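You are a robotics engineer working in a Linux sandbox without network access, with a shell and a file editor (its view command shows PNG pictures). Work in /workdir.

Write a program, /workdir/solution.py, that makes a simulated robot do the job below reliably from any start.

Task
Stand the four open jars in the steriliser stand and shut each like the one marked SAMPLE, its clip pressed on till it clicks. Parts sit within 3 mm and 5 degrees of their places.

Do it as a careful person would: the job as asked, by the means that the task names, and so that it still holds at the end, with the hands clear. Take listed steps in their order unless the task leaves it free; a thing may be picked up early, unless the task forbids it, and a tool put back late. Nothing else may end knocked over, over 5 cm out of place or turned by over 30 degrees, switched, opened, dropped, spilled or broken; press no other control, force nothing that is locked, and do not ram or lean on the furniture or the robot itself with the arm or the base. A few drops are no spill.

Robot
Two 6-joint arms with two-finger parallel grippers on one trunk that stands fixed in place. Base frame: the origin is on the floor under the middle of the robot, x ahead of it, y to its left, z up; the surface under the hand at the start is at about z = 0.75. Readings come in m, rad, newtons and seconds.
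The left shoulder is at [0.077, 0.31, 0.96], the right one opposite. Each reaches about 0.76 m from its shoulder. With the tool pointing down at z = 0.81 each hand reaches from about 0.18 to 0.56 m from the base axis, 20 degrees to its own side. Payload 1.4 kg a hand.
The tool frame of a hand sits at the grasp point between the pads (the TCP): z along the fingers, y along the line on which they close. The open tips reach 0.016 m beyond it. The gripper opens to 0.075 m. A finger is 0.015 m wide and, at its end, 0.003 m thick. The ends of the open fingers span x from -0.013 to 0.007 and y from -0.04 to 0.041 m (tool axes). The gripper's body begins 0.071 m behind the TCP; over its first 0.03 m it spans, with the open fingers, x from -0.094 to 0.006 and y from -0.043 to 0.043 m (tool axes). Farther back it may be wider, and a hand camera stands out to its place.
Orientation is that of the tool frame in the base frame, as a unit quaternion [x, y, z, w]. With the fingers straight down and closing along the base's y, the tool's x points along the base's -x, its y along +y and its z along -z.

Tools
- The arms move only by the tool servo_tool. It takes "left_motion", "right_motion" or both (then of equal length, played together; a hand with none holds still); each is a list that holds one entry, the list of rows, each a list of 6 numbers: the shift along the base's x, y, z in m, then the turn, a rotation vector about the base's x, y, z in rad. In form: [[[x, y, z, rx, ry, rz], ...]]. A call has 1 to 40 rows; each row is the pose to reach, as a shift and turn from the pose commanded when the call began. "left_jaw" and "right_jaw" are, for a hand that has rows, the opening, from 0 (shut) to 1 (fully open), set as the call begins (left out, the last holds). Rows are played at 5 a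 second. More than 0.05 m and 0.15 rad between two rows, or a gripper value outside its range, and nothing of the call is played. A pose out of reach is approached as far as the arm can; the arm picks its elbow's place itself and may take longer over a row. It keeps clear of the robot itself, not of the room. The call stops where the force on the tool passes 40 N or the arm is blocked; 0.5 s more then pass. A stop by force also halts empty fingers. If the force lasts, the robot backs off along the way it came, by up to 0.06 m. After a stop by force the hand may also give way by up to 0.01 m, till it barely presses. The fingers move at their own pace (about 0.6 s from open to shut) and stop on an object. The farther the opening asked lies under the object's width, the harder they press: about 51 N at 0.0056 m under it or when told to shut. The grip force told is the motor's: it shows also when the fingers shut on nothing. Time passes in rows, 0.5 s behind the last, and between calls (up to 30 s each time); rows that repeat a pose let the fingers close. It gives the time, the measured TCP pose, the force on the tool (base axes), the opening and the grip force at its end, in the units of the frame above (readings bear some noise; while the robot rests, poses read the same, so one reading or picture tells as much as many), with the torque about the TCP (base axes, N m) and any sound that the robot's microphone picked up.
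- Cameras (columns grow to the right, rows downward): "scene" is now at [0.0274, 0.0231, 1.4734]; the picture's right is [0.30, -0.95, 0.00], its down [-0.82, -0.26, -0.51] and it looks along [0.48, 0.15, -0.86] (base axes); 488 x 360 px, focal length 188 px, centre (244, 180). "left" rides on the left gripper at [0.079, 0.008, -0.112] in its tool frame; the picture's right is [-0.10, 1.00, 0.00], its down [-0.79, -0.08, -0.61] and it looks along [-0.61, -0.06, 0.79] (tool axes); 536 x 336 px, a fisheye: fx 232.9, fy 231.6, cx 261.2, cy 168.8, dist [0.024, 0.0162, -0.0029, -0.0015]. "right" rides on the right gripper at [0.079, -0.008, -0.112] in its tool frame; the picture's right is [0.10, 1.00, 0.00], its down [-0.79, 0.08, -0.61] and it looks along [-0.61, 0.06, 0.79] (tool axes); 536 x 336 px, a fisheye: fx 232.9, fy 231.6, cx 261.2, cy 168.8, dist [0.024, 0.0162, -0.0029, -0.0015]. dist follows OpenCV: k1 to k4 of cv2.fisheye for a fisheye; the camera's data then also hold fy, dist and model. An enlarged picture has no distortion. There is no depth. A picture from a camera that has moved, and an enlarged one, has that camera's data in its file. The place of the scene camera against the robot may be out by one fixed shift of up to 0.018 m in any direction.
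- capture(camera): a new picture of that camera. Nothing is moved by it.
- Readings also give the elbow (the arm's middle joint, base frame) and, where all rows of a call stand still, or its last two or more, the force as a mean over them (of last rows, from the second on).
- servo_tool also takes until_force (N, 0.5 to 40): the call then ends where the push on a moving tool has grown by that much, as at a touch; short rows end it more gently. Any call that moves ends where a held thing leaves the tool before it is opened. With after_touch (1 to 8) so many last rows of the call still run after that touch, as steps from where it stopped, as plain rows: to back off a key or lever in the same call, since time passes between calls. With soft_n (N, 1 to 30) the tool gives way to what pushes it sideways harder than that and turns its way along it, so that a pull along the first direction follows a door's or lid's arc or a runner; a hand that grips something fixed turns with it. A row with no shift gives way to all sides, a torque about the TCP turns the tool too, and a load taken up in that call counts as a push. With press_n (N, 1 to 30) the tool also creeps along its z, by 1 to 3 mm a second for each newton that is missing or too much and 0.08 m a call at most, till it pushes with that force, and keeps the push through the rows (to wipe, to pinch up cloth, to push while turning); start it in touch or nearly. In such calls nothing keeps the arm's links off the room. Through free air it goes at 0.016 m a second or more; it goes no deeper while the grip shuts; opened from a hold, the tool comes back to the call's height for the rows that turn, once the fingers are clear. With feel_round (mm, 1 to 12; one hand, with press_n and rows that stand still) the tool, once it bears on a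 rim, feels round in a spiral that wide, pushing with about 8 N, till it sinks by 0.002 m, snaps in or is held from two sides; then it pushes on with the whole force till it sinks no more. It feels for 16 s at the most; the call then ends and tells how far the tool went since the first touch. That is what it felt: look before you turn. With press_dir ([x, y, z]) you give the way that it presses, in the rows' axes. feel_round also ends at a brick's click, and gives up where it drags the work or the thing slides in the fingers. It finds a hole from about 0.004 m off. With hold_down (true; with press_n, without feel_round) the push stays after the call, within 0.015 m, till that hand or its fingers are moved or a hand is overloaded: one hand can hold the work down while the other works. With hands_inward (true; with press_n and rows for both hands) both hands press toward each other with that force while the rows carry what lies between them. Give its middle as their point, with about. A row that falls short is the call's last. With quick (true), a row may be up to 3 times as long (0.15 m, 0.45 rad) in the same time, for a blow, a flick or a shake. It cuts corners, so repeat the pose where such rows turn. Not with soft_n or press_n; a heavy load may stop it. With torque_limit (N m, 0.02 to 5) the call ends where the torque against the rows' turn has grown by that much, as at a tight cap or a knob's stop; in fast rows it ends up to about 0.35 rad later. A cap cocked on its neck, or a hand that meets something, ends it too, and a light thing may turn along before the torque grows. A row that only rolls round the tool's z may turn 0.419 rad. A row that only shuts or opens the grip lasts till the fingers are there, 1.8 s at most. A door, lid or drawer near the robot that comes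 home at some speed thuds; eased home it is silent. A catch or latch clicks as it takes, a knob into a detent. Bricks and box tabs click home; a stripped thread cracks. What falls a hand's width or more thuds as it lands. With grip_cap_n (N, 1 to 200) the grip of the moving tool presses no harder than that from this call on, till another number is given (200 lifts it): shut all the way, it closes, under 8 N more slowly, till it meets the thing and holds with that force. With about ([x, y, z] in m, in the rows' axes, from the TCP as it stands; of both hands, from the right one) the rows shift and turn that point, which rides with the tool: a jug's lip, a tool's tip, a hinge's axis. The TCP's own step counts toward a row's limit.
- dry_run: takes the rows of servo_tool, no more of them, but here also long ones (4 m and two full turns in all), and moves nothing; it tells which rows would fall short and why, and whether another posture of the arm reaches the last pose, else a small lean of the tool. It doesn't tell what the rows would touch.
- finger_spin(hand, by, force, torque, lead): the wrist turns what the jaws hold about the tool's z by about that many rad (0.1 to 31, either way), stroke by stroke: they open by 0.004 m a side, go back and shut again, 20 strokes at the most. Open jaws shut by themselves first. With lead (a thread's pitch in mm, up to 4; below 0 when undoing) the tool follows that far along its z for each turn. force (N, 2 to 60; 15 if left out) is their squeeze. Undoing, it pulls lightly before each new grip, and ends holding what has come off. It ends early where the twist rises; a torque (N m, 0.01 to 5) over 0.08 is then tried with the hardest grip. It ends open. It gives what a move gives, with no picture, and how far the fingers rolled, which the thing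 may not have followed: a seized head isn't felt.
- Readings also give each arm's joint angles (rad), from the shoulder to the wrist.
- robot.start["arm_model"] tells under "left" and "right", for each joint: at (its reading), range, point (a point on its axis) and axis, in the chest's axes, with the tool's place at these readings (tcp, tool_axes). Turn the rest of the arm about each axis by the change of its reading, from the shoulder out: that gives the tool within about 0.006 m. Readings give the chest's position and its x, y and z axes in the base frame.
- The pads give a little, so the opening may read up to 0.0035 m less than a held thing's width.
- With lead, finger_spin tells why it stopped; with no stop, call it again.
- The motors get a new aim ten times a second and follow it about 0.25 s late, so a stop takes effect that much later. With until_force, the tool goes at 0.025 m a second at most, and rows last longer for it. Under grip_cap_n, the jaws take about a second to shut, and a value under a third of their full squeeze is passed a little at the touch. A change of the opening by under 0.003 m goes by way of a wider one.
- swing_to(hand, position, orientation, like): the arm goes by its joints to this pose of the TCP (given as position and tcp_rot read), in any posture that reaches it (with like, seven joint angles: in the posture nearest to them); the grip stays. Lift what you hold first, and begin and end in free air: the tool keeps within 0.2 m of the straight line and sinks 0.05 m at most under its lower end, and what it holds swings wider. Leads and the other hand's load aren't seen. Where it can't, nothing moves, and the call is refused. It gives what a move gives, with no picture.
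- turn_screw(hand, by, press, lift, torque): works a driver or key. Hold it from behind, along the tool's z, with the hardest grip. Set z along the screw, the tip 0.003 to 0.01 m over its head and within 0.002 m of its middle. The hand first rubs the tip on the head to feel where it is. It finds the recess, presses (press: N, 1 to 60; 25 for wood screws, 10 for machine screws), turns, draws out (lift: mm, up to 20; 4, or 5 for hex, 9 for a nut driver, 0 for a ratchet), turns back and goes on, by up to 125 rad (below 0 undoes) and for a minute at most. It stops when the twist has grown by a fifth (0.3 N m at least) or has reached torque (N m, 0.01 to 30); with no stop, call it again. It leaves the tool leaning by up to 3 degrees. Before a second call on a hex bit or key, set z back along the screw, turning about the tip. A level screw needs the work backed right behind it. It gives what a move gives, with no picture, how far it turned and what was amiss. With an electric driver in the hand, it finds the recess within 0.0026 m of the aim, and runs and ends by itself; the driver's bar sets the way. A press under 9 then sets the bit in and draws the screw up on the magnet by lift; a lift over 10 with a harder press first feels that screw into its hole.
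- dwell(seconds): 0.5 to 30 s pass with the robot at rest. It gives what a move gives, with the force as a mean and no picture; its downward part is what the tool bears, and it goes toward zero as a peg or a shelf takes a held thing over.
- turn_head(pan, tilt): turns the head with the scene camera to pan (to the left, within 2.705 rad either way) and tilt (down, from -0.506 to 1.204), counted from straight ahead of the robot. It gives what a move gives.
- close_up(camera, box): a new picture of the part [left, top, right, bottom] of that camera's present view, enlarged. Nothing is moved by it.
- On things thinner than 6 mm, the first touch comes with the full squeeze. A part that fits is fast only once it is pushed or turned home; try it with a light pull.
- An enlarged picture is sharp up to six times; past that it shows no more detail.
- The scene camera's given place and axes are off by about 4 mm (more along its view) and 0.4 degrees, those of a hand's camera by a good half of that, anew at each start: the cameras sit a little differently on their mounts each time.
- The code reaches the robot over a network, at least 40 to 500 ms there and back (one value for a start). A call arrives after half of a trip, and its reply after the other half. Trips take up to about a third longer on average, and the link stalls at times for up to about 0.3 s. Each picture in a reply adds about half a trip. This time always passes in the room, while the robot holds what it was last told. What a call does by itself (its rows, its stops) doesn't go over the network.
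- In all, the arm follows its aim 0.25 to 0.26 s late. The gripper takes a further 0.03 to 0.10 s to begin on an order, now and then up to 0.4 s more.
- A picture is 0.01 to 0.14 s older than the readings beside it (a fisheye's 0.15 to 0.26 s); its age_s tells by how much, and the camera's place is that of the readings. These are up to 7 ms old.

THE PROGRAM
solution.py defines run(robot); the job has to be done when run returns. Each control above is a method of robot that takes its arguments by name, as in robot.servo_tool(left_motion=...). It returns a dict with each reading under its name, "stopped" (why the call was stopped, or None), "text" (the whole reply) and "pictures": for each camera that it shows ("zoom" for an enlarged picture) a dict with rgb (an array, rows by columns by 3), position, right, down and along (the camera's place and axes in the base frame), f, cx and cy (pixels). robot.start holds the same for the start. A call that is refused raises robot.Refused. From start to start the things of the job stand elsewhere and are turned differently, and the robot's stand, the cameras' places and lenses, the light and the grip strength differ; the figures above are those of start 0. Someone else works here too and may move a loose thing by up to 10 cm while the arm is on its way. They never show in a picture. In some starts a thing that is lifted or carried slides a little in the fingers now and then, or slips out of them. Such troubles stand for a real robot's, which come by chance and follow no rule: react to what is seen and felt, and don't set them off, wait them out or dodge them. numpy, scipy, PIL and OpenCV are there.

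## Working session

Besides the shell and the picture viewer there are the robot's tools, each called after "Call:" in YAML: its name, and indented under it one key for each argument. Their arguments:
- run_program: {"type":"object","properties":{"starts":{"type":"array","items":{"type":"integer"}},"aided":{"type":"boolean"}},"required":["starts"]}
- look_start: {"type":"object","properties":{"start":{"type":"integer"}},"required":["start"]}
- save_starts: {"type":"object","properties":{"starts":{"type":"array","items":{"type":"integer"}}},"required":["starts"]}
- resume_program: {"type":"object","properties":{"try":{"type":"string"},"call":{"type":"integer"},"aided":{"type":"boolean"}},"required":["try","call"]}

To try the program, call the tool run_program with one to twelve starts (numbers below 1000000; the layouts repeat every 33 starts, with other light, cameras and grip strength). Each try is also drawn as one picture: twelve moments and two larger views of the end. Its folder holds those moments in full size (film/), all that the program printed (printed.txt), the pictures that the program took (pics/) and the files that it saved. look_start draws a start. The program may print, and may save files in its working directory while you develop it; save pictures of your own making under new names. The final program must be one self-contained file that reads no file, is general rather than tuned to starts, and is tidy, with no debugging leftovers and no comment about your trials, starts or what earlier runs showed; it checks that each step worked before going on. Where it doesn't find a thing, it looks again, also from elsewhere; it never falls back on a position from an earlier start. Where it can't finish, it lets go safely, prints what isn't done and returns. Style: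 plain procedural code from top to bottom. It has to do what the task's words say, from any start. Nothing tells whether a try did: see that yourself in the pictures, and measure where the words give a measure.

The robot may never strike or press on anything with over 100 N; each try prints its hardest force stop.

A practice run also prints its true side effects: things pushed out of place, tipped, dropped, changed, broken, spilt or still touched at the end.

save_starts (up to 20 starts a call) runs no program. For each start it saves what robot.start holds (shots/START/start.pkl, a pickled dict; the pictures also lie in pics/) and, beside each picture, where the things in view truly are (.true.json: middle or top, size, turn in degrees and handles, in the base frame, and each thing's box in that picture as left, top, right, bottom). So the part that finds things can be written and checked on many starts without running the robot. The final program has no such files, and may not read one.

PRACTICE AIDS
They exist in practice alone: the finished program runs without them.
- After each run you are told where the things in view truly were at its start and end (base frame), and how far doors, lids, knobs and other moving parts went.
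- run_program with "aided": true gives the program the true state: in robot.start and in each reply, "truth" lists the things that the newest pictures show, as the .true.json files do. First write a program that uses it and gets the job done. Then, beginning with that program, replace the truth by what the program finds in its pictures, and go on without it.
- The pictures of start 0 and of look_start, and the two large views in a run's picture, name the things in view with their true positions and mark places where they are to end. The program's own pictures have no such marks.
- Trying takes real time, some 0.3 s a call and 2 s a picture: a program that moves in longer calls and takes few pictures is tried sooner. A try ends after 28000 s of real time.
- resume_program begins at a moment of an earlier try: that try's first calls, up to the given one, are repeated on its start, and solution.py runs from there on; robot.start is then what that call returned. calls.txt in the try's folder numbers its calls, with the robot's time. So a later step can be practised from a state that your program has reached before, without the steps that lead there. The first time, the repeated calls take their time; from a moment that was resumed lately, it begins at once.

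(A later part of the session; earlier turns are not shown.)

```bash
cd /workdir && cat src/40_shapes.py src/50_space.py
```

```text
# ---------------------------------------------------------------- shapes and their edges

def unit(vectors):
    return vectors / np.maximum(np.linalg.norm(vectors, axis=-1, keepdims=True), 1e-12)


def edge(start, end, normals, seen, hidden):
    """Points along an edge, each with its direction, the normals of the two faces that meet there,
    and its weight when neither, one or both of these faces are turned to the camera."""
    count = max(1, round(np.linalg.norm(end - start) / 0.003))
    return [np.r_[start + (end - start) * (k + 0.5) / count, unit(end - start), *normals, hidden, 1, seen]
            for k in range(count)]


def turned_shape(profile, hidden=0.0, at=(0, 0), facets=48):
    """The edges of a solid of revolution; its profile runs anticlockwise in (radius, height), in mm."""
    profile = np.array(profile) / 1000
    normals = unit(np.roll(profile, -1, axis=0) - profile)[:, ::-1] * [1, -1]
    step, rows = 2 * np.pi / facets, []

    def around(vector, angle):
        return np.array([vector[0] * np.cos(angle), vector[0] * np.sin(angle), vector[1]])

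    for k, corner in enumerate(profile):
        following = profile[(k + 1) % len(profile)]
        for angle in np.arange(facets) * step:
            if corner[0] > 0:
                rows.append(np.r_[around(corner, angle), around((1, 0), angle + np.pi / 2),
                                  around(normals[k - 1], angle), around(normals[k], angle), hidden, 1, 1])
            if corner[0] > 0 and abs(normals[k][0]) > 0.5:
                rows += edge(around(corner, angle), around(following, angle),
                             [around(normals[k], angle + way * step / 2) for way in (-1, 1)], 0, 0)
    return np.array(rows) + np.r_[at, np.zeros(13)]


def bar_shape(profile, width):
    """The edges of a bar along x; its profile runs anticlockwise in (y, z), in mm."""
    profile = np.c_[np.zeros(len(profile)), profile] / 1000
    normals = np.cross(unit(np.roll(profile, -1, axis=0) - profile), [1, 0, 0])
    half, rows = np.array([width / 2000, 0, 0]), []
    for k, corner in enumerate(profile):
        rows += edge(corner - half, corner + half, [normals[k - 1], normals[k]], 1, 0)
        for end in (half, -half):
            rows += edge(corner + end, profile[(k + 1) % len(profile)] + end, [normals[k], unit(end)], 1, 0)
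    return np.array(rows)


def raised(shape, height):
    return shape + np.r_[0, 0, height, np.zeros(12)]


def mirrored(half):
    return half + [(-y, z) for y, z in half[::-1]]


def outline_shape(corners):
    """The edges along a chain of corners, in mm, that show from every side."""
    corners = np.array(corners) / 1000
    return np.array([row for pair in zip(corners, corners[1:]) for row in edge(*pair, np.zeros((2, 3)), 1, 1)])


# Each part has its origin in the middle of its underside. A ring's tab points along x, a clip spans along y.
SHAPES = {
    "jar": np.r_[turned_shape([(0, 4), (24.5, 4), (24.5, 56), (18.3, 62), (18.3, 66.5), (0, 66.5)]),
                 turned_shape([(0, 0), (25, 0), (27, 2), (27, 58.5), (29, 58.5), (29, 64.5), (21.5, 64.5),
                               (21.5, 72.5), (20, 74), (18.5, 74), (0, 66)])],
    "ring": np.r_[turned_shape([(22.5, 0), (29, 0), (29, 3), (22.5, 3)]),
                  outline_shape([(29, -4.5, 3), (37, -4.5, 3), (37, 4.5, 3), (29, 4.5, 3)])],
    "lid": np.r_[turned_shape([(0, 0), (29, 0), (29, 13), (27, 15), (0, 15)]),
                 turned_shape([(0, 0), (23.7, 0), (22.5, 9), (0, 9)])],
    "clip": np.r_[bar_shape(mirrored([(30, 28.7), (29.9, 4.7), (33.7, 0), (34.8, 1), (31.5, 5.3), (31.7, 30)]), 16),
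                  bar_shape(mirrored([(8.7, 30.2), (8.7, 41.3)]), 15.2)],
    "cup": turned_shape([(31, 0), (33.5, 0), (33.5, 22), (31, 22)]),
}
# The parts of a shut jar in their order, with the height of each over the jar's underside.
SEATS = {"jar": 0.0, "ring": 0.0645, "lid": 0.0675, "clip": 0.0537}
SHAPES["sample"] = np.concatenate([raised(SHAPES[kind], seat) for kind, seat in SEATS.items()])


def visible_edges(camera, shape, pose, cover):
    """The edge points of a shape that the picture should show: places, pixels, normals and weights."""
    sight = moved(np.linalg.inv(pose), [camera["pose"][:3, 3]]) - shape[:, :3]
    facing = ((shape[:, 6:9] * sight).sum(1) > 0).astype(int) + ((shape[:, 9:12] * sight).sum(1) > 0)
    weights = shape[np.arange(len(shape)), 12 + facing]
    points = moved(pose, shape[:, :3])
    pixels = project(camera, points)
    along = project(camera, moved(pose, shape[:, :3] + shape[:, 3:6] * 1e-4)) - pixels
    shown = (weights > 0) & (pixels > 2).all(1) & (pixels < np.array(cover.shape[::-1]) - 2).all(1)
    shown[shown] = ~cover[tuple(pixels[shown, ::-1].astype(int).T)]
    return points[shown], pixels[shown], unit(along[shown, ::-1] * [1, -1]), weights[shown]


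def edges_across(camera, pixels, normals, reach):
    """The strength and exact offset of the picture's edges on a line across each edge point."""
    if "log" not in camera:
        camera["log"] = cv2.GaussianBlur(np.log(camera["rgb"].astype(np.float32) + 25), (0, 0), 0.7)
    offsets = np.arange(-reach - 2, reach + 3)
    lines = pixels[:, None] + normals[:, None] * offsets[:, None]
    aside = normals[:, None, ::-1] * [1, -1]
    colours = np.mean([sample(camera["log"], lines + aside * k) for k in (-2.4, -1.2, 0, 1.2, 2.4)], axis=0)
    slope = np.linalg.norm(colours[:, 2:] - colours[:, :-2], axis=-1)
    before, here, after = slope[:, :-2], slope[:, 1:-1], slope[:, 2:]
    peak = (here > before) & (here >= after)
    exact = offsets[2:-2] + peak * 0.5 * (after - before) / np.maximum(2 * here - before - after, 1e-6)
    return peak * here**2 / (here**2 + 0.08**2), exact


def edge_support(camera, shape, pose, cover, slack=1.2):
    """The share of a shape's edges that the picture confirms at this pose."""
    _, pixels, normals, weights = visible_edges(camera, shape, pose, cover)
    if len(pixels) < 12:
        return 0.0
    strength, exact = edges_across(camera, pixels, normals, int(3 * slack))
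    return np.average((strength * np.exp(-0.5 * (exact / slack)**2)).max(1), weights=weights)


def align(camera, shape, guess, frame, spread, cover, centre, scatter, count):
    """Pull the edges of a shape onto those of the picture from many starting points round a centre.
    Poses count in units of the spread, from the guess, in the frame's axes. Gives the best few."""
    def pose_at(values):
        return frame @ as_pose(values * spread) @ np.linalg.inv(frame) @ guess

    points, pixels, normals, weights = visible_edges(camera, shape, pose_at(centre), cover)
    if len(pixels) < 12:
        return []
    nudges = pose_at(centre + np.eye(6) * 1e-3) @ np.linalg.inv(pose_at(centre))
    slopes = ((project(camera, moved(nudges, points)) - pixels) * normals).sum(-1).T * 1e3
    reach = int(np.clip(2.5 * scatter * np.linalg.norm(slopes, axis=1).max(), 6, 60))
    strength, exact = edges_across(camera, pixels, normals, reach)
    strongest = np.argsort(-strength, axis=1)[:, :max(4, reach // 2)]
    strength, exact = (np.take_along_axis(table, strongest, 1) for table in (strength, exact))
    gaps = exact[:, None, :] - np.arange(-reach, reach + 1)[:, None]
    squares = (slopes[:, :, None] * slopes[:, None, :]).reshape(-1, 36)
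    steps = np.random.default_rng(0).normal(0, scatter, (count, 6))
    steps[0], rows = 0, np.arange(len(pixels))
    for slack in (5, 3, 2, 1.2) if count > 1 else (2, 1.2):
        pull = strength[:, None, :] * np.exp(-0.5 * (gaps / slack)**2)
        match, nearest = pull.max(2), np.take_along_axis(exact, pull.argmax(2), 1)
        for _ in range(4):
            columns = np.clip(np.rint(steps @ slopes.T) + reach, 0, 2 * reach).astype(int)
            trust = match[rows, columns] * weights * 0.15 / slack**2
            steps = np.linalg.solve((trust @ squares).reshape(-1, 6, 6) + np.eye(6),
                                    ((trust * nearest[rows, columns]) @ slopes - centre)[..., None])[..., 0]
    merit = match[rows, columns] @ weights / weights.sum() - 0.005 * ((centre + steps)**2).sum(1)
    best = []
    for step in steps[np.argsort(-merit)]:
        if len(best) < 4 and all(np.abs(slopes @ (step - other)).mean() > 1.5 for other in best):
            best.append(step)
    return [(centre + step, pose_at(centre + step)) for step in best]


def fit_shape(camera, shape, guess, frame, spread, cover=None):
    """The pose near the guess at which a shape's edges match the picture best, and how well they do.
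    The spread tells how far the guess may be off, as a shift and a turn in the frame's axes."""
    cover = np.zeros(camera["rgb"].shape[:2], bool) if cover is None else cover
    problem = (camera, shape, guess, frame, np.array(spread), cover)
    results = [(-1.0, guess, 0.0)]
    for values, pose in align(*problem, np.zeros(6), 1.0, 120):
        for scatter, count in ((0.25, 20), (0.0, 1)):
            values, pose = (align(*problem, values, scatter, count) or [(values, pose)])[0]
        support = edge_support(camera, shape, pose, cover)
        results.append((support - 0.005 * values @ values, pose, support))
    return max(results, key=lambda result: result[0])[1:]


# ---------------------------------------------------------------- free space

TABLE, BOARD, PLATE = 0.75, 0.762, 0.765
CELL, CLEARANCE = 0.002, 0.035
MAP_X, MAP_Y = np.arange(0.0, 0.9, CELL), np.arange(-0.7, 0.8, CELL)
# Sections of a finger in the tool frame: z, x of its back, and its thickness.
FINGER = np.array([(0.015, -0.006, 0.003), (0.0, -0.018, 0.007), (-0.02, -0.037, 0.012),
                   (-0.04, -0.06, 0.022), (-0.056, -0.096, 0.03)])
FINGER_FRONT = 0.006


def finger_points(opening, side):
    levels = np.r_[FINGER[0, 0], 0.008, np.arange(0, -0.057, -0.014)]
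    backs, thicknesses = (np.interp(-levels, -FINGER[:, 0], FINGER[:, k]) for k in (1, 2))
    return np.array([(x, side * (opening / 2 + y), z) for z, back, thickness in zip(levels, backs, thicknesses)
                     for x in np.linspace(back, FINGER_FRONT, 3) for y in (0, thickness)])


def hand_points(opening):
    """Points on the fingers, the palm, the wrist and the camera, in the tool frame."""
    palm = [(x, y, -0.062) for x in (-0.094, -0.069, -0.044, -0.019, 0.006) for y in (-0.045, -0.015, 0.015, 0.045)]
    body = [(x, y, -0.088) for x in (-0.094, -0.069, -0.044, -0.019, 0.006) for y in (-0.043, 0.043)]
    wrist = [(-0.044 + x, y, z) for x, y in ((-0.031, 0), (0, -0.031), (0, 0.031), (0.031, -0.02), (0.031, 0.02))
             for z in (-0.115, -0.15, -0.24)]
    camera = [(x, y, z) for x, z in ((0.068, -0.118), (0.085, -0.1), (0.11, -0.118)) for y in (-0.024, 0, 0.024)]
    return np.r_[finger_points(opening, 1), finger_points(opening, -1), palm, body, wrist, camera]


def cells_of(points):
    cells = np.rint((points[..., :2] - [MAP_X[0], MAP_Y[0]]) / CELL).astype(int)
    return np.clip(cells, 0, [len(MAP_X) - 1, len(MAP_Y) - 1])


def height_at(heights, points):
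    cells = cells_of(points)
    return heights[cells[..., 0], cells[..., 1]]


def add_block(heights, points):
    """Raise the height map to the top of these points, all over their outline."""
    block = np.zeros_like(heights)
    cv2.fillConvexPoly(block, cv2.convexHull(cells_of(points)[:, ::-1].astype(np.int32)), points[:, 2].max())
    np.maximum(heights, block, out=heights)


def widened(heights, margin):
    size = 2 * round(margin / CELL) + 1
    return cv2.dilate(heights, cv2.getStructuringElement(cv2.MORPH_ELLIPSE, (size, size)))


def travel(robot, arm, goal, heights, load=np.zeros((0, 3)), opening=None):
    """Rise, cross over everything in the height map and come down at the goal joints; False if that fails."""
    line = np.linspace(arm["joints"], goal, int(np.abs(goal - arm["joints"]).max() / 0.05) + 2)
    poses = np.array([tool_pose(arm, joints) for joints in line])
    points = moved(poses, np.r_[hand_points(FULL_OPENING), load])
    climb = (height_at(widened(heights, 0.034), points) + CLEARANCE - points[..., 2]).max(axis=1)
    poses[:, 2, 3] = np.maximum(poses[:, 2, 3], (poses[:, 2, 3] + climb).max())
    path = np.clip(joints_for(arm, poses, STRETCHED), JOINT_LOW, JOINT_HIGH)
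    if np.abs(path[0] - arm["joints"]).max() > 0.01 and not play(robot, arm, legs_between(arm, arm["joints"], path[0])):
        return False
    if not play(robot, arm, leg(arm, arm["command"], path, 6), opening):
        return False
    anchor(robot, arm, arm["command"])
    return arrive(robot, arm, goal)


def park(robot, arm, heights):
    """Take the hand to the side, out of the scene camera's view and the other arm's way."""
    pose = shift(0.18, 0.48 * arm["side"], 1.0) @ turn("z", arm["side"]) @ DOWN
    for _ in range(4):
        if np.linalg.norm(step_between(tool_pose(arm), pose)[:3]) < 0.05:
            break
        travel(robot, arm, joints_for(arm, pose[None])[0], heights)
```

```bash
cd /workdir && cat src/70_plan.py
```

```text
# ---------------------------------------------------------------- choosing holds

HOVER = 0.04
EXTRA_MOVE = 4.0
PUSH_GAP = 0.014


def holds(place, pinch, width, leans, spins=EVERY_YAW, twist=0.0, room=0.02, **traits):
    """Ways to hold a part: the point of the tool that pinch gives for each lean comes to this place in the part.
    Each has the tool's pose in the part's frame for all the spins that come to the same. The traits are
    play: how far from the width the fingers may come to rest;
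    slews: the yaws and tilts by which a light part may be taken askew, for the fingers to turn it square;
    upright: whether the hold only works on a part that stands;
    seats: whether the camera measures the part well enough in it to seat it. The others serve to fetch it."""
    return [{"pinch": shift(*pinch(lean)), "width": width, "opening": min(width + room, FULL_OPENING), "spins": spins,
             "tools": np.array([turn("z", spin) @ shift(*place) @ turn("y", -lean) @ turn("z", twist) @ DOWN
                                @ np.linalg.inv(shift(*pinch(lean))) for spin in spins]),
             "cost": 0.0, "play": 0.003, "slews": [(0, 0)], "upright": False, "seats": False, **traits}
            for lean in np.radians(leans)]


def pad(depth):
    return lambda lean: (0, 0, depth)


def lowest_corner(lean):
    return 0.005 * np.tanh(4 * lean), 0, 0.015


LEANS = [*range(-30, 40, 5), *range(40, 66, 2)]
FAR_LEANS = range(36, 66, 2)
ALONG, ACROSS = (0, np.pi), (np.pi / 2, -np.pi / 2)
SLANTS = np.radians([32, 49, -32, -49])
SLEWS = [(0, 0), (0.26, 0), (-0.26, 0)]
TIPPED = [(yaw, tilt) for yaw, _ in SLEWS for tilt in (0, 0.45, -0.45, 0.55, -0.55, 0.65, -0.65)]
KNOB = {"slews": SLEWS, "upright": True}
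# The dearer holds turn a part over, take a far one by its near edge, or twist the hand to keep its camera up.
HOLDS = {
    "jar": [*holds((0, 0, 0.0605), pad(0.007), 0.057, LEANS, seats=True),
            *holds((0, 0, 0.036), pad(0.004), 0.055, range(-140, 141, 10), cost=1, seats=True),
            *holds((0, 0, 0.014), pad(0.008), 0.053, range(110, 146, 5), cost=3)],
    "ring": [*holds((0, 0.0257, 0), lowest_corner, 0.0052, LEANS, room=0.0133, seats=True),
             *holds((0, -0.0257, 0), lowest_corner, 0.0052, LEANS, room=0.0133, seats=True)],
    "lid": [*holds((0, 0, 0.0095), pad(0.01), 0.057, LEANS, seats=True),
            *holds((-0.006, 0, 0.01), pad(0.013), 0.056, FAR_LEANS[:8], cost=2),
            *holds((-0.011, 0, 0.01), pad(0.013), 0.055, FAR_LEANS[4:8], np.radians(np.arange(0, 360, 5)), cost=8)],
    "clip": [*holds((0, 0, 0.0385), pad(0.01), 0.017, LEANS, ALONG, seats=True, **KNOB),
             *holds((0, 0, 0.037), pad(0.01), 0.015, LEANS, ACROSS, cost=0.5, **KNOB),
             *holds((0, 0, 0.018), pad(0.008), 0.066, range(-180, 180, 10), ALONG, cost=2, play=0.006, slews=SLEWS),
             *holds((-0.004, 0, 0.0385), pad(0.013), 0.017, FAR_LEANS, ALONG, cost=3, **KNOB),
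             *holds((-0.024, 0, 0.027), pad(0.01), 0.0155, FAR_LEANS, ACROSS, cost=3, **KNOB),
             *(hold for slant in SLANTS for hold in holds((0, 0, 0.0385), pad(0.01), 0.022, LEANS[6::2],
                                                          slant + ALONG, cost=3, upright=True)),
             *(hold for twist in ACROSS for hold in holds((0, 0, 0.035), pad(0.009), 0.012, [90], ALONG, twist, 0.04,
                                                          cost=5, slews=TIPPED))],
}
# A lid that no hold reaches is pushed along the table with the shut fingertips.
PUSHES = [hold for twist in (0, *ACROSS) for hold in holds((0, 0, 0.006), pad(0.016), 0.0, range(20, 60, 5), twist=twist)]


def margins_of(heights):
    """The height map widened by the room that a hand must have, and by the room that it should have."""
    return widened(heights, 0.004), widened(heights, 0.012)


def tool_costs(arm, tools, opening, margins):
    """How awkward each pose of the tool is; infinite where it is out of reach or the hand would hit something."""
    costs = np.full(len(tools), np.inf)
    near = np.linalg.norm(tools[:, :2, 3] - arm["base"][:2], axis=1) < 0.75
    chosen = np.flatnonzero(near & (tools[:, 2, 2] < -0.4))
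    if len(chosen) == 0:
        return costs
    joints = joints_for(arm, tools[chosen])
    room = np.minimum(room_in_joints(joints), room_in_joints(joints_for(arm, shift(z=HOVER) @ tools[chosen])))
    chosen, joints, room = chosen[room > 0.06], joints[room > 0.06], room[room > 0.06]
    hand, sight = hand_points(opening), moved(tools[chosen], np.linspace([0.03, 0, 0], arm["mount"][:3, 3], 6)[1:-1])
    points = moved(tools[chosen], hand)
    tight, loose = (points[..., 2] - height_at(heights, points) for heights in margins)
    cramped = (loose < np.clip(-hand[:, 2] * 0.2, -0.002, 0.012)).any(axis=1)
    blind = (sight[..., 2] + 0.012 < height_at(margins[0], sight)).any(axis=1)
    lean = np.arccos(np.clip(-tools[chosen, 2, 2], -1, 1))
    awkward = (lean / 0.6)**2 + (joints[:, 4] / 0.7)**2 + (joints[:, 5] / 1.3)**2 + np.maximum(0.25 - room, 0) * 10
    for miss in arm["misses"]:
        awkward += 2 * np.exp(-((joints - miss)**2).sum(axis=1) / 0.1)
    costs[chosen] = np.where(tight.min(axis=1) > -0.002, awkward + 2 * cramped + 4 * blind, np.inf)
    return costs


def hold_costs(arm, hold, poses, margins):
    """How awkward a hold is for each of these poses of a part (rows) in each of its spins (columns)."""
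    costs = tool_costs(arm, (poses[:, None] @ hold["tools"]).reshape(-1, 4, 4), hold["opening"], margins)
    costs = costs.reshape(len(poses), len(hold["tools"])) + hold["cost"] / 2
    return np.where(hold["upright"] & (poses[:, 2, 2:3] < 0.7), np.inf, costs)


def cost_table(arms, kind, poses, margins):
    """The least cost for each of these poses of a part (rows) with each arm and hold (columns)."""
    return np.array([hold_costs(arm, hold, poses, margins).min(axis=1) for arm in arms for hold in HOLDS[kind]]).T


def best_grip(arm, hold, pose, margins):
    """The cost of taking a part with this hold, the tool's pose for it, and the part's pose in the fingers."""
    pinch = shift(*(hold["tools"][0] @ hold["pinch"])[:3, 3])
    pivot = shift(*(pose @ pinch)[:3, 3])
    slewed = np.array([pivot @ turn("z", yaw) @ np.linalg.inv(pivot) @ pose @ pinch @ turn("y", tilt) @ np.linalg.inv(pinch)
                       for yaw, tilt in hold["slews"]])
    costs = hold_costs(arm, hold, slewed, margins) + (np.square(hold["slews"]) @ [11, 2])[:, None]
    slew, spin = np.unravel_index(np.argmin(costs), costs.shape)
    return costs[slew, spin], slewed[slew] @ hold["tools"][spin], np.linalg.inv(hold["tools"][spin])


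def taking_costs(arms, thing, margins):
    return np.array([best_grip(arm, hold, thing["pose"], margins)[0] for arm in arms for hold in HOLDS[thing["kind"]]])


def resting_poses(world, thing, heights):
    """Poses on free spots of the board in which a part can wait for another hold or the other hand."""
    kind = thing["kind"]
    spots = moved(world["board"], level_grid(np.arange(-0.12, 0.13, 0.03), np.arange(-0.36, 0.37, 0.03), 0.0))
    spots = spots[height_at(widened(heights, 0.05), spots) < BOARD + 0.001]
    rests = RESTS[kind][:2 if kind == "clip" or kind == "jar" and thing["pose"][2, 2] < 0.7 else 1]
    return np.array([shift(*spot) @ shift(z=height) @ turn("z", yaw) @ turn("y", tilt) @ shift(z=-LANDMARKS[kind][0])
                     for tilt, height, yaws in rests for yaw in (yaws[:1] if kind == "ring" else yaws)
                     for spot in spots]).reshape(-1, 4, 4)


def first_move(arms, thing, taking, poses, table, onward, detours):
    """The first move on a thing's cheapest way. The table tells the costs of holding it at each pose (row),
    and onward what it costs to leave it there; so many times it may be put down on the way."""
    for _ in range(detours):
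        onward = np.minimum(onward, (table + (table + onward[:, None]).min(axis=0)).min(axis=1) + EXTRA_MOVE)
    totals = taking + table + onward[:, None]
    row, column = np.unravel_index(np.argmin(totals), totals.shape)
    arm, hold = divmod(column, len(HOLDS[thing["kind"]]))
    return {"cost": totals[row, column] + 3 * thing["missed"], "least": taking.min(), "thing": thing, "arm": arms[arm],
            "hold": HOLDS[thing["kind"]][hold], "goal": poses[row], "stack": None, "row": row}


def seat_poses(world, cup, kind):
    """The poses in which the next part may sit on a stack; a clip keeps clear of the ring's tab."""
    stack = world["stacks"][cup]
    seat = shift(*(stack[0]["pose"] if stack else world["stand"] @ shift(*CUP_PLACES[cup]))[:2, 3], PLATE + SEATS[kind])
    poses = np.array([seat @ turn("z", yaw) for yaw in (EVERY_YAW[:12] if kind == "clip" else [0])])
    return poses[np.abs(poses[:, :3, 1] @ stack[1]["pose"][:3, 0]) < 0.8] if kind == "clip" else poses


def strays_at(world, cup):
    """The loose things that lie on a cup or its stack, the topmost first."""
    centre = (world["stand"] @ shift(*CUP_PLACES[cup]))[:2, 3]
    strays = [thing for thing in world["things"] if np.linalg.norm(points_of(thing)[:, :2] - centre, axis=1).min() < 0.03]
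    return sorted(strays, key=lambda thing: -landmark(thing)[2])


def plan_seating(arms, world, cup, kind):
    """The next move that brings a part of this kind to this cup; None if there is no way."""
    seats, strays = seat_poses(world, cup, kind), strays_at(world, cup)
    if len(strays) > 1 or strays and strays[0]["kind"] != kind:
        return plan_fetching(arms, world, strays[0])
    seating = 1.5 * cost_table(arms, kind, seats, margins_of(heights_of(world, world["stacks"][cup] + strays)))
    seating[:, [not hold["seats"] for _ in arms for hold in HOLDS[kind]]] = np.inf
    for detours in (0, 3):
        moves = []
        for thing in strays or [thing for thing in world["things"] if thing["kind"] == kind]:
            heights = heights_of(world, [thing])
            margins = margins_of(heights)
            rests = resting_poses(world, thing, heights) if detours else seats[:0]
            table = np.r_[seating, cost_table(arms, kind, rests, margins)]
            onward = np.r_[np.zeros(len(seats)), np.full(len(rests), np.inf)]
            taking = taking_costs(arms, thing, margins)
            moves.append(first_move(arms, thing, taking, np.r_[seats, rests], table, onward, detours))
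        moves = [move for move in moves if np.isfinite(move["cost"])]
        move = min(moves, key=lambda move: move["cost"] - move["least"], default=None)
        if move and move["cost"] - move["least"] < seating.min() + EXTRA_MOVE:
            break
    return dict(move, stack=world["stacks"][cup]) if move and move["row"] < len(seats) else move


def with_full_stacks(world, heights):
    heights = heights.copy()
    for place in CUP_PLACES:
        add_block(heights, moved(world["stand"] @ shift(*place), SHAPES["sample"][:, :3]))
    return heights


def plan_pushing(arms, world, lid):
    """The move that pushes a lid over level ground toward where a hold reaches it; None if there is none."""
    heights, pose, moves = heights_of(world, [lid]), lid["pose"], []
    margins, with_lid, rim = margins_of(heights), margins_of(heights_of(world)), points_of(lid)[::5]
    for way in (turn("z", yaw)[:3, 0] for yaw in EVERY_YAW):
        lengths = np.arange(0.01, 0.12, 0.01)
        level = height_at(heights, rim + np.outer(lengths, way)[:, None]).max(axis=1) < landmark(lid)[2]
        lengths = lengths[np.cumprod(level) > 0]
        goals = np.reshape([shift(*way * length) @ pose for length in lengths], (-1, 4, 4))
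        onward = cost_table(arms, "lid", goals, margins).min(axis=1) + 50 * lengths
        if np.isfinite(onward).any():
            stroke = way * min(lengths[np.argmin(onward)], 0.035)
            for arm, push in product(arms, PUSHES):
                tools = shift(*-way * (0.029 + PUSH_GAP)) @ pose @ push["tools"]
                costs = (tool_costs(arm, tools, 0.0, with_lid) + 2 * onward.min()
                         + tool_costs(arm, shift(*stroke + way * PUSH_GAP) @ tools, 0.0, margins))
                hold = dict(push, opening=0.0, tools=np.linalg.inv(pose) @ tools[[np.argmin(costs)]])
                moves.append({"cost": costs.min(), "thing": lid, "arm": arm, "hold": hold,
                              "goal": shift(*stroke) @ pose, "stack": None})
    return min((move for move in moves if np.isfinite(move["cost"])), key=lambda move: move["cost"], default=None)


def plan_fetching(arms, world, thing):
    """The next move that brings a thing to a free spot where the hands get at it well; None if there is none."""
    heights = heights_of(world, [thing])
    margins, rests = margins_of(with_full_stacks(world, heights)), resting_poses(world, thing, heights)
    rests = rests[np.linalg.norm(rests[:, :2, 3] - thing["pose"][:2, 3], axis=1) > 0.07]
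    if len(rests) == 0:
        return None
    table = cost_table(arms, thing["kind"], rests, margins)
    onward = np.minimum(table.reshape(len(rests), len(arms), -1).min(axis=2), EXTRA_MOVE).sum(axis=1)
    onward[rests[:, 2, 2] < 0.7] = np.inf
    move = first_move(arms, thing, taking_costs(arms, thing, margins_of(heights)), rests, table, onward, 3)
    if np.isfinite(move["cost"]):
        return move
    return plan_pushing(arms, world, thing) if thing["kind"] == "lid" else None


def plan_clearing(arms, world, thing):
    """The next move that fetches a thing, or else a neighbour that may be in the way; None if there is none."""
    near = [other for other in loose_parts(world) if is_near(other["pose"], thing["pose"], 0.09, np.inf)]
    near.sort(key=lambda other: np.linalg.norm(landmark(other) - landmark(thing)))
    return next(filter(None, (plan_fetching(arms, world, other) for other in near)), None)


def will_be_shut_in(arms, world, thing):
    """Whether a thing will be out of reach once the stand is full, or much harder to get at than before."""
    heights = heights_of(world, world["things"])
    now, later = (taking_costs(arms, thing, margins_of(map_)).min() for map_ in (heights, with_full_stacks(world, heights)))
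    return later >= now + 2.5
```

```bash
cd /workdir && cat src/65_survey.py; cat exp/dbg.py
```

```text
# ---------------------------------------------------------------- finding things

SURVEY_FOCAL = 800
WORK_MIDDLE = np.array([0.43, 0.1, BOARD])
BOARD_HALF = (0.165, 0.43)
RACK_TOP = BOARD + 0.014
EVERY_YAW = np.radians(np.arange(0, 360, 15))
QUARTERS = np.array([turn("z", yaw) for yaw in EVERY_YAW[::6]])
# The ways a thing can rest: its turn from upright, the height of its landmark, and the yaws that differ.
RESTS = {
    "sample": [(0, 0.113, EVERY_YAW[:12])],
    "clip": [(0, 0.036, EVERY_YAW[:12]), (np.pi / 2, 0.008, EVERY_YAW), (np.pi, 0.006, EVERY_YAW[:12])],
    "ring": [(0, 0.0015, EVERY_YAW)],
    "lid": [(0, 0.008, [0]), (0.42, 0.014, [0, np.pi])],
    "jar": [(0, 0.036, [0]), (np.radians(88), 0.028, EVERY_YAW)],
}
# The landmark is the middle of a thing's coloured patch: its height in the thing, and the patch's radii.
LANDMARKS = {"sample": (0.0897, 0, 0.008), "clip": (0.036, 0, 0.008), "ring": (0.0015, 0.022, 0.029),
             "lid": (0.008, 0, 0.024), "jar": (0.036, 0, 0.028)}
LEAST_COLOUR = {"sample": 0.12, "clip": 0.04, "ring": 0.12, "lid": 0.3, "jar": 0.12}
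LEAST_SUPPORT = {"sample": 0.38, "clip": 0.5, "ring": 0.62, "lid": 0.35, "jar": 0.48}


def overview(robot, scene):
    """One sharp picture of the whole work area, put together from six enlarged ones."""
    size = np.array(scene["rgb"].shape[1::-1])
    half = size / 2 * scene["f"] / SURVEY_FOCAL
    middle = project(scene, WORK_MIDDLE)
    tiles = [close_up(robot, "scene", scene, scene["pose"], middle + half * [i, j] * 0.98, half)
             for i in (-2, 0, 2) for j in (-1, 1)]
    return stitched(tiles)


def stitched(tiles):
    """One camera from enlarged pictures that share a pose and a focal length."""
    size = np.array(tiles[0]["rgb"].shape[1::-1])
    centres = np.array([tile["centre"] / tile["f"] * SURVEY_FOCAL for tile in tiles])
    centre = centres.max(axis=0)
    width, height = np.ceil(centre - centres.min(axis=0) + size).astype(int)
    pixels = np.dstack(np.meshgrid(np.arange(width), np.arange(height))) + 0.5
    total, weights = np.zeros((height, width, 3)), np.zeros((height, width, 1))
    for tile in tiles:
        inside = (pixels - centre) / SURVEY_FOCAL * tile["f"] + tile["centre"]
        weight = np.maximum(np.minimum(inside, size - inside).min(axis=2, keepdims=True), 1e-3)
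        total += sample(tile["rgb"], inside) * weight
        weights += weight
    return {"pose": tiles[0]["pose"], "f": SURVEY_FOCAL, "centre": centre, "rgb": (total / weights).astype(np.float32)}


def from_above(camera, image, height):
    """An image of the camera, laid out like the height map on the level at this height."""
    return sample(image.astype(np.float32), project(camera, level_grid(MAP_X, MAP_Y, height)))


def colour_masks(camera, cast):
    red, yellow = np.moveaxis(tints(camera) - cast, 2, 0)
    grey = np.log(cv2.GaussianBlur(camera["rgb"].astype(np.float32).mean(axis=2), (0, 0), 1) + 25)
    mottled = (np.hypot(*np.gradient(grey)) > 0.04) & (red > 0.1)
    knob = (red < -0.07) & (yellow < -0.17) & (red + yellow < -0.34)
    return {"sample": knob, "clip": knob, "ring": (red > 0.5) & (yellow > 0.3),
            "lid": (red < -0.04) & (np.abs(yellow - 0.09) < 0.13), "jar": (red > 0.4) | mottled}


def box_corners(half_x, half_y, low, high):
    return np.array([(x, y, z) for x in (-half_x, half_x) for y in (-half_y, half_y) for z in (low, high)])


ROBOT_SLAB = box_corners(0.17, 0.46, 0, 0.866)


def find_board(camera, stand):
    """The pose of the board's top: the rectangle that is least yellow against the table round it."""
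    yellow, best = from_above(camera, tints(camera)[..., 1], BOARD), (-np.inf, None)
    offsets = level_grid(np.arange(-100, 101) * CELL, np.arange(-230, 231) * CELL, 0.0)
    for yaw in np.radians(np.arange(-4, 4.1, 0.5)):
        outside = (np.abs(moved(turn("z", -yaw), offsets)[..., :2]) - BOARD_HALF).max(axis=-1)
        scores = cv2.filter2D(yellow, -1, np.clip(outside / CELL, -1, 1) * (np.abs(outside) < 0.012))
        scores[np.abs(MAP_X - stand[0, 3]) > 0.15] = scores[:, np.abs(MAP_Y - stand[1, 3]) > 0.2] = -np.inf
        i, j = np.unravel_index(np.argmax(scores), scores.shape)
        best = max(best, (scores[i, j], shift(MAP_X[i], MAP_Y[j], BOARD) @ turn("z", yaw)), key=lambda pair: pair[0])
    return best[1]


def silhouettes(camera, clouds):
    """The pixels that the hulls of these clouds of points hide."""
    cover = np.zeros(camera["rgb"].shape[:2], np.uint8)
    for points in clouds:
        cv2.fillConvexPoly(cover, cv2.convexHull(np.clip(project(camera, points), -9e3, 9e3).astype(np.int32)), 1)
    return cv2.dilate(cover, np.ones((5, 5))) > 0


def points_of(thing):
    return moved(thing["pose"], SHAPES[thing["kind"]][:, :3])


def landmark(thing):
    return moved(thing["pose"], [[0, 0, LANDMARKS[thing["kind"]][0]]])[0]


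def is_among(thing, others, distance):
    return any(np.linalg.norm(landmark(thing) - landmark(other)) < distance
               for other in others if other["kind"] == thing["kind"])


def in_front(camera, clouds, point):
    """The clouds of points that stand nearer to the camera than this point."""
    foot = camera["pose"][:2, 3]
    return [cloud for cloud in clouds if np.linalg.norm(cloud[:, :2].mean(axis=0) - foot) < np.linalg.norm(point[:2] - foot)]


def patches(camera, mask, kind):
    """The pixels at which a mask looks most like the coloured patch of this kind, best first."""
    _, inner, outer = LANDMARKS[kind]
    level = BOARD + RESTS[kind][-1][1]
    away = np.hypot(*np.mgrid[-15:16, -15:16]) * CELL
    kernel = ((away >= inner) & (away <= outer)).astype(np.float32)
    scores = cv2.filter2D(from_above(camera, np.pad(mask[1:-1, 1:-1], 1), level), -1, kernel / kernel.sum())
    scores = cv2.GaussianBlur(scores, (0, 0), 0.6 * (outer - inner) / CELL / 2)
    scores[(MAP_X < 0.17) | (MAP_X > 0.765)] = scores[:, np.abs(MAP_Y - WORK_MIDDLE[1]) > 0.6] = 0
    cells = np.argwhere((scores == widened(scores, 0.024)) & (scores > LEAST_COLOUR[kind]))
    cells = cells[np.argsort(-scores[tuple(cells.T)])][:9]
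    return project(camera, np.c_[MAP_X[cells[:, 0]], MAP_Y[cells[:, 1]], np.full(len(cells), level)])


def refit(camera, thing, reach, cover, tilt=0.1):
    """The thing as the picture shows it, looked for within about this reach of where it is thought to be."""
    pose, support = fit_shape(camera, SHAPES[thing["kind"]], thing["pose"], shift(*landmark(thing)),
                              [reach, reach, reach * 0.7, tilt, tilt, 0.1], cover)
    return dict(thing, pose=pose, support=support)


def floor_under(camera, pixel, height, ground):
    """The level of the ground on which a landmark of this height rests, if the pixel shows it."""
    levels = np.arange(0.86, TABLE - 0.002, -0.001)
    places = on_level(camera, np.tile(pixel, (len(levels), 1)), levels[:, None] + height)
    return levels[np.argmax(height_at(ground, places) >= levels - 0.0005)]


def slid(camera, thing, lift):
    """The thing moved along its line of sight till it is this much higher."""
    ray = camera["pose"][:3, 3] - landmark(thing)
    return dict(thing, pose=shift(*ray / ray[2] * lift) @ thing["pose"])


def recognise(camera, kind, pixel, grounds, cover):
    """The thing of this kind that best explains the picture round a coloured patch, on any of the grounds."""
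    fits = []
    for tilt, height, yaws in RESTS[kind]:
        for floor in {floor_under(camera, pixel, height, ground) for ground in grounds}:
            place = on_level(camera, pixel[None], floor + height)[0]
            steps = np.linspace(-0.024, 0.024, 9) if len(yaws) == 1 else (-0.012, 0, 0.012)
            poses = [shift(*place + [x, y, 0]) @ turn("z", yaw) @ turn("y", tilt) @ shift(z=-LANDMARKS[kind][0])
                     for yaw in yaws for x, y in (product(steps, steps) if kind == "jar" else [(0, 0)])]
            poses.sort(key=lambda pose: -edge_support(camera, SHAPES[kind], pose, cover, slack=2.5))
            fits += [refit(camera, {"kind": kind, "pose": pose}, 0.004, cover) for pose in poses[:3]]
    thing = max(fits, key=lambda thing: thing["support"])
    return slid(camera, thing, max(sunk_by(thing, grounds[0], 0.03), 0))


def rough_stand(camera):
    """A first guess at the stand's pose, from where the picture shows a regular grid of holes."""
    spots = find_holes(camera, shift(*WORK_MIDDLE[:2], PLATE), 0.33)
    if len(spots) < 30:
        return None
    distances, neighbours = cKDTree(spots).query(spots, 3)
    regular = (np.abs(distances[:, 1:] / HOLE_PITCH - 1) < 0.15).all(axis=1)
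    if regular.sum() < 15:
        return None
    links = (spots[neighbours[regular, 1]] - spots[regular]) @ [1, 1j]
    return shift(*WORK_MIDDLE[:2] + np.median(spots[regular], axis=0), PLATE) @ turn("z", np.angle((links**4).sum()) / 4)


def level(pose, height):
    """The pose set upright at this height."""
    return shift(*pose[:2, 3], height) @ turn("z", np.arctan2(pose[1, 0], pose[0, 0]))


def first_look(robot):
    """The scene camera, the stand and the board, placed so that they agree; None if the stand doesn't show."""
    for pan in (0.0, 0.3, -0.3):
        robot.turn_head(pan=pan, tilt=1.03)
        scene = camera_of(robot.capture(camera="scene")["pictures"]["scene"])
        view = overview(robot, scene)
        stand = rough_stand(view)
        seen = None if stand is None else sight_stand(scene_view(robot, scene, stand[:3, 3], 1100), stand)
        if seen is not None:
            stand = level(scene["pose"] @ np.linalg.inv(seen), PLATE)
            scene["pose"] = view["pose"] = stand @ seen
            return {"scene": scene, "cast": colour_cast(view, stand), "stand": stand, "board": find_board(view, stand),
                    "fixtures": {}, "things": [], "stacks": [[] for _ in CUP_PLACES], "disproved": [],
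                    "lost": WORK_MIDDLE, "unfound": 0}
    return None


def follow_stand(world, view):
    """Note where the stand is now, and its stacks with it, for it is loose."""
    rough = rough_stand(view)
    seen = None if rough is None else sight_stand(view, rough)
    if seen is not None:
        stand = level(view["pose"] @ np.linalg.inv(seen), PLATE)
        stand = max((stand @ quarter for quarter in QUARTERS), key=lambda pose: pose[:3, 0] @ world["stand"][:3, 0])
        for part in sum(world["stacks"], []):
            part["pose"] = stand @ np.linalg.inv(world["stand"]) @ part["pose"]
        world["stand"] = stand


def ground_of(world, blocks=()):
    """The height map of the table, the board and the stand's plate, with these blocks on them."""
    heights = np.full((len(MAP_X), len(MAP_Y)), TABLE, np.float32)
    for block in (moved(world["board"], box_corners(*BOARD_HALF, 0, 0)), moved(world["stand"], PLATE_SHAPE[:, :3]), *blocks):
        add_block(heights, block)
    return heights


def sunk_by(thing, ground, limit):
    """How far a thing would have to rise to rest on the ground; 0 if that is beyond the limit either way."""
    points = points_of(thing)
    depth = (-height_at(widened(-ground, 0.004), points) - points[:, 2]).max()
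    return depth if abs(depth) < limit else 0.0


def heights_of(world, without=()):
    """The height map of everything that is known, but for these things."""
    blocks = [ROBOT_SLAB, *world["fixtures"].values()]
    for corner in world["stand"] @ QUARTERS:
        blocks += [moved(corner @ shift(*CUP_PLACES[0]), SHAPES["cup"][:, :3]),
                   moved(corner @ shift(x=0.103), box_corners(0.009, 0.024, 0, 0.04))]
    blocks += [points_of(thing) for thing in sum(world["stacks"], world["things"])
               if not any(thing is other for other in without)]
    return ground_of(world, blocks)


def grounds_of(world):
    """The height maps of what a loose thing may lie on: without the cups and their stacks, and with them."""
    return ground_of(world, world["fixtures"].values()), heights_of(world, world["things"])


def loose_parts(world):
    return [thing for thing in world["things"] if thing["kind"] != "sample"]


def wanted(world, kind):
    """How many things of this kind are still to be found; one that the fingers missed twice doesn't count."""
    known = sum(thing["kind"] == kind and thing["missed"] < 2 for thing in sum(world["stacks"], world["things"]))
    return max((1 if kind == "sample" else len(CUP_PLACES)) - known, 0)


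def note_fixtures(world, camera):
    """Take the block under the sample and the rack under a row of rings into the height map."""
    fixtures = world["fixtures"]
    for thing in world["things"]:
        if thing["kind"] == "sample":
            fixtures["block"] = moved(shift(*thing["pose"][:2, 3]), box_corners(0.042, 0.042, BOARD, 0.786))
    rings = [thing for thing in world["things"] if thing["kind"] == "ring"]
    if len(rings) > 2 and "rack" not in fixtures:
        racked = [slid(camera, ring, RACK_TOP - ring["pose"][2, 3]) for ring in rings]
        places = moved(np.linalg.inv(world["board"]), [landmark(ring) for ring in racked])
        in_row = np.abs(places[:, 1] - np.median(places[:, 1])) < 0.012
        if in_row.sum() > 2:
            fixtures["rack"] = moved(world["board"] @ shift(y=np.median(places[:, 1])),
                                     box_corners(BOARD_HALF[0], 0.018, 0, RACK_TOP - BOARD))
            for index in np.flatnonzero(in_row):
                rings[index]["pose"] = racked[index]["pose"]


def find_things(world, camera, cast, hidden=()):
    """Add to the world the things that it lacks and the picture shows, but for what has been disproved."""
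    masks = colour_masks(camera, cast)
    for kind in RESTS:
        if wanted(world, kind) > 0:
            known, fixtures = [*map(points_of, sum(world["stacks"], world["things"]))], world["fixtures"].values()
            mask = masks[kind] & ~silhouettes(camera, [*hidden, *known, *(fixtures if kind == "jar" else [])])
            grounds, found = grounds_of(world), []
            for pixel in patches(camera, mask, kind):
                cover = silhouettes(camera, [*hidden, *in_front(camera, known, on_level(camera, pixel[None], BOARD)[0])])
                found.append(recognise(camera, kind, pixel, grounds, cover))
            found.sort(key=lambda thing: -thing["support"] - 0.2 * mask[silhouettes(camera, [points_of(thing)])].mean())
            for thing in found:
                new = not (is_among(thing, world["things"], 0.025) or is_among(thing, world["disproved"], 0.012))
                if wanted(world, kind) > 0 and thing["support"] > LEAST_SUPPORT[kind] and new:
                    world["things"].append(dict(thing, missed=0, doubtful=thing["support"] < LEAST_SUPPORT[kind] + 0.1))
            note_fixtures(world, camera)




# ======== development harness
import pickle,copy,traceback,time as _time,base64,zlib
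LOG=[];KEEP=[];_N=[0];_T=[0.0];LIMIT={'moves':30}
def _slim(x):
    if isinstance(x,dict):
        if 'rgb' in x: return {k:(np.zeros(v.shape[:2]+(0,),np.uint8) if k=='rgb' else _slim(v)) for k,v in x.items() if k!='log'}
        return {k:_slim(v) for k,v in x.items() if k!='both'}
    if isinstance(x,list): return [_slim(v) for v in x]
    return copy.deepcopy(x)
def note(tag,**k): LOG.append(dict(k,tag=tag,n=_N[0],t=_T[0]))
def _flush(): pickle.dump(LOG,open('log.pkl','wb'))
class _Done(Exception): pass
class _Spy:
    def __init__(s,r): s.r=r;s.start=r.start;s.Refused=r.Refused
    def __getattr__(s,name):
        def f(**k):
            _N[0]+=1;rep=getattr(s.r,name)(**k)
            if 'time_s' in rep: _T[0]=rep['time_s']
            if name=='close_up' and rep.get('truth'): note('truth',truth=rep['truth'])
            if name not in('close_up','capture'):
                txt=rep['text'];snd=[l for l in txt.split('\n') if any(w in l.lower() for w in('sound','click','thud','heard','crack'))]
                note('call',name=name,stopped=rep['stopped'],snd=snd,text=txt if rep['stopped'] or snd else None,r={q:rep[q] for q in rep if 'force' in q or 'width' in q})
            return rep
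        return f
_close_up=close_up
def close_up(*a):
    c=_close_up(*a);c['n']=_N[0];c['name']=a[1]
    if a[1]!='scene': note('pic',cam={k:v for k,v in c.items() if k!='rgb'},png=cv2.imencode('.jpg',c['rgb'][...,::-1],[cv2.IMWRITE_JPEG_QUALITY,98,cv2.IMWRITE_JPEG_SAMPLING_FACTOR,cv2.IMWRITE_JPEG_SAMPLING_FACTOR_444])[1])
    return c
_overview=overview
def overview(*a):
    c=_overview(*a);note('view',cam={k:v for k,v in c.items() if k!='rgb'},png=cv2.imencode('.jpg',c['rgb'][...,::-1].astype(np.uint8),[cv2.IMWRITE_JPEG_QUALITY,97,cv2.IMWRITE_JPEG_SAMPLING_FACTOR,cv2.IMWRITE_JPEG_SAMPLING_FACTOR_444])[1]);return c
_fit_shape=fit_shape
def fit_shape(camera,shape,guess,frame,spread,cover=None):
    pose,s=_fit_shape(camera,shape,guess,frame,spread,cover)
    if camera.get('name','scene')!='scene':
        kind=[k for k in SHAPES if SHAPES[k] is shape]
        note('fit',pic=camera['n'],campose=camera['pose'],kind=kind[0] if kind else None,shape=None if kind else shape.astype(np.float32),guess=guess,frame=frame,spread=spread,pose=pose,support=s,by=traceback.extract_stack()[-2].name,cover=None if cover is None else zlib.compress(np.packbits(cover).tobytes()))
    return pose,s
_play=play
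def play(robot,arm,rows,opening=None):
    r=_play(robot,arm,rows,opening)
    note('play',arm=arm['name'],by=traceback.extract_stack()[-2].name,rows=len(rows),tip=tip_pose(arm),joints=arm['joints'].copy(),lag=arm['command']-arm['joints'],opening=arm['opening'],load=arm['load']);return r
_creep=creep
def creep(robot,arm,target,*a,**k):
    note('creep',target=target,tol=a,start=step_between(tip_pose(arm),target));m=_creep(robot,arm,target,*a,**k);note('crept',miss=step_between(tip_pose(arm),target));return m
_take=take
def take(*a):
    r=_take(*a);note('took',ok=r,opening=a[2]['opening']);return r
_put=put
def put(*a):
    r=_put(*a);note('put',ok=r,pose=a[3]['pose'],off=min([(np.linalg.inv(a[1]['stand'])@a[3]['pose'])[:3,3]-[*c,SEATS[a[3]['kind']]] for c in CUP_PLACES],key=np.linalg.norm));return r
def _tap(name):
    f=globals()[name]
    def g(*a,**k):
        note('in',f=name);r=f(*a,**k);note('out',f=name,r=r);return r
    globals()[name]=g
for _f in ('square_up','search','lower','push','calibrate'): _tap(_f)
_anchor=anchor
def anchor(robot,arm,joints):
    j=arm['joints'].copy();by=traceback.extract_stack()[-2].name;_anchor(robot,arm,joints)
    note('anchor',by=by,command=joints.copy(),joints=j,after=arm['joints'].copy())
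    if by=='play': note('out',f='anchor',r=None)
_sbh=stand_by_holes
def stand_by_holes(c,st):
    r=_sbh(c,st);note('holes',pic=c['n'],step=None if r is None else step_between(st,r));return r
_next_move=next_move
def next_move(arms,world):
    note('state',state=pickle.dumps(_slim([arms,world])));_flush();KEEP[:]=arms,world
    if LIMIT['moves']<=0: raise _Done()
    LIMIT['moves']-=1
    t=_time.process_time();m=_next_move(arms,world)
    if m: note('move',kind=m['thing']['kind'],arm=m['arm']['name'],pose=m['thing']['pose'].copy(),goal=m['goal'],final=m['stack'] is not None,cost=m['cost'],hold=m['hold']['tools'][0],cpu=_time.process_time()-t)
    return m
_run=run
def main(robot): _run(robot)
def run(robot):
    try: main(_Spy(robot))
    except _Done: pass
    except Exception: print(traceback.format_exc()[-900:])
    finally:
        if KEEP: note('state',state=pickle.dumps(_slim(KEEP)))
        _flush()
```

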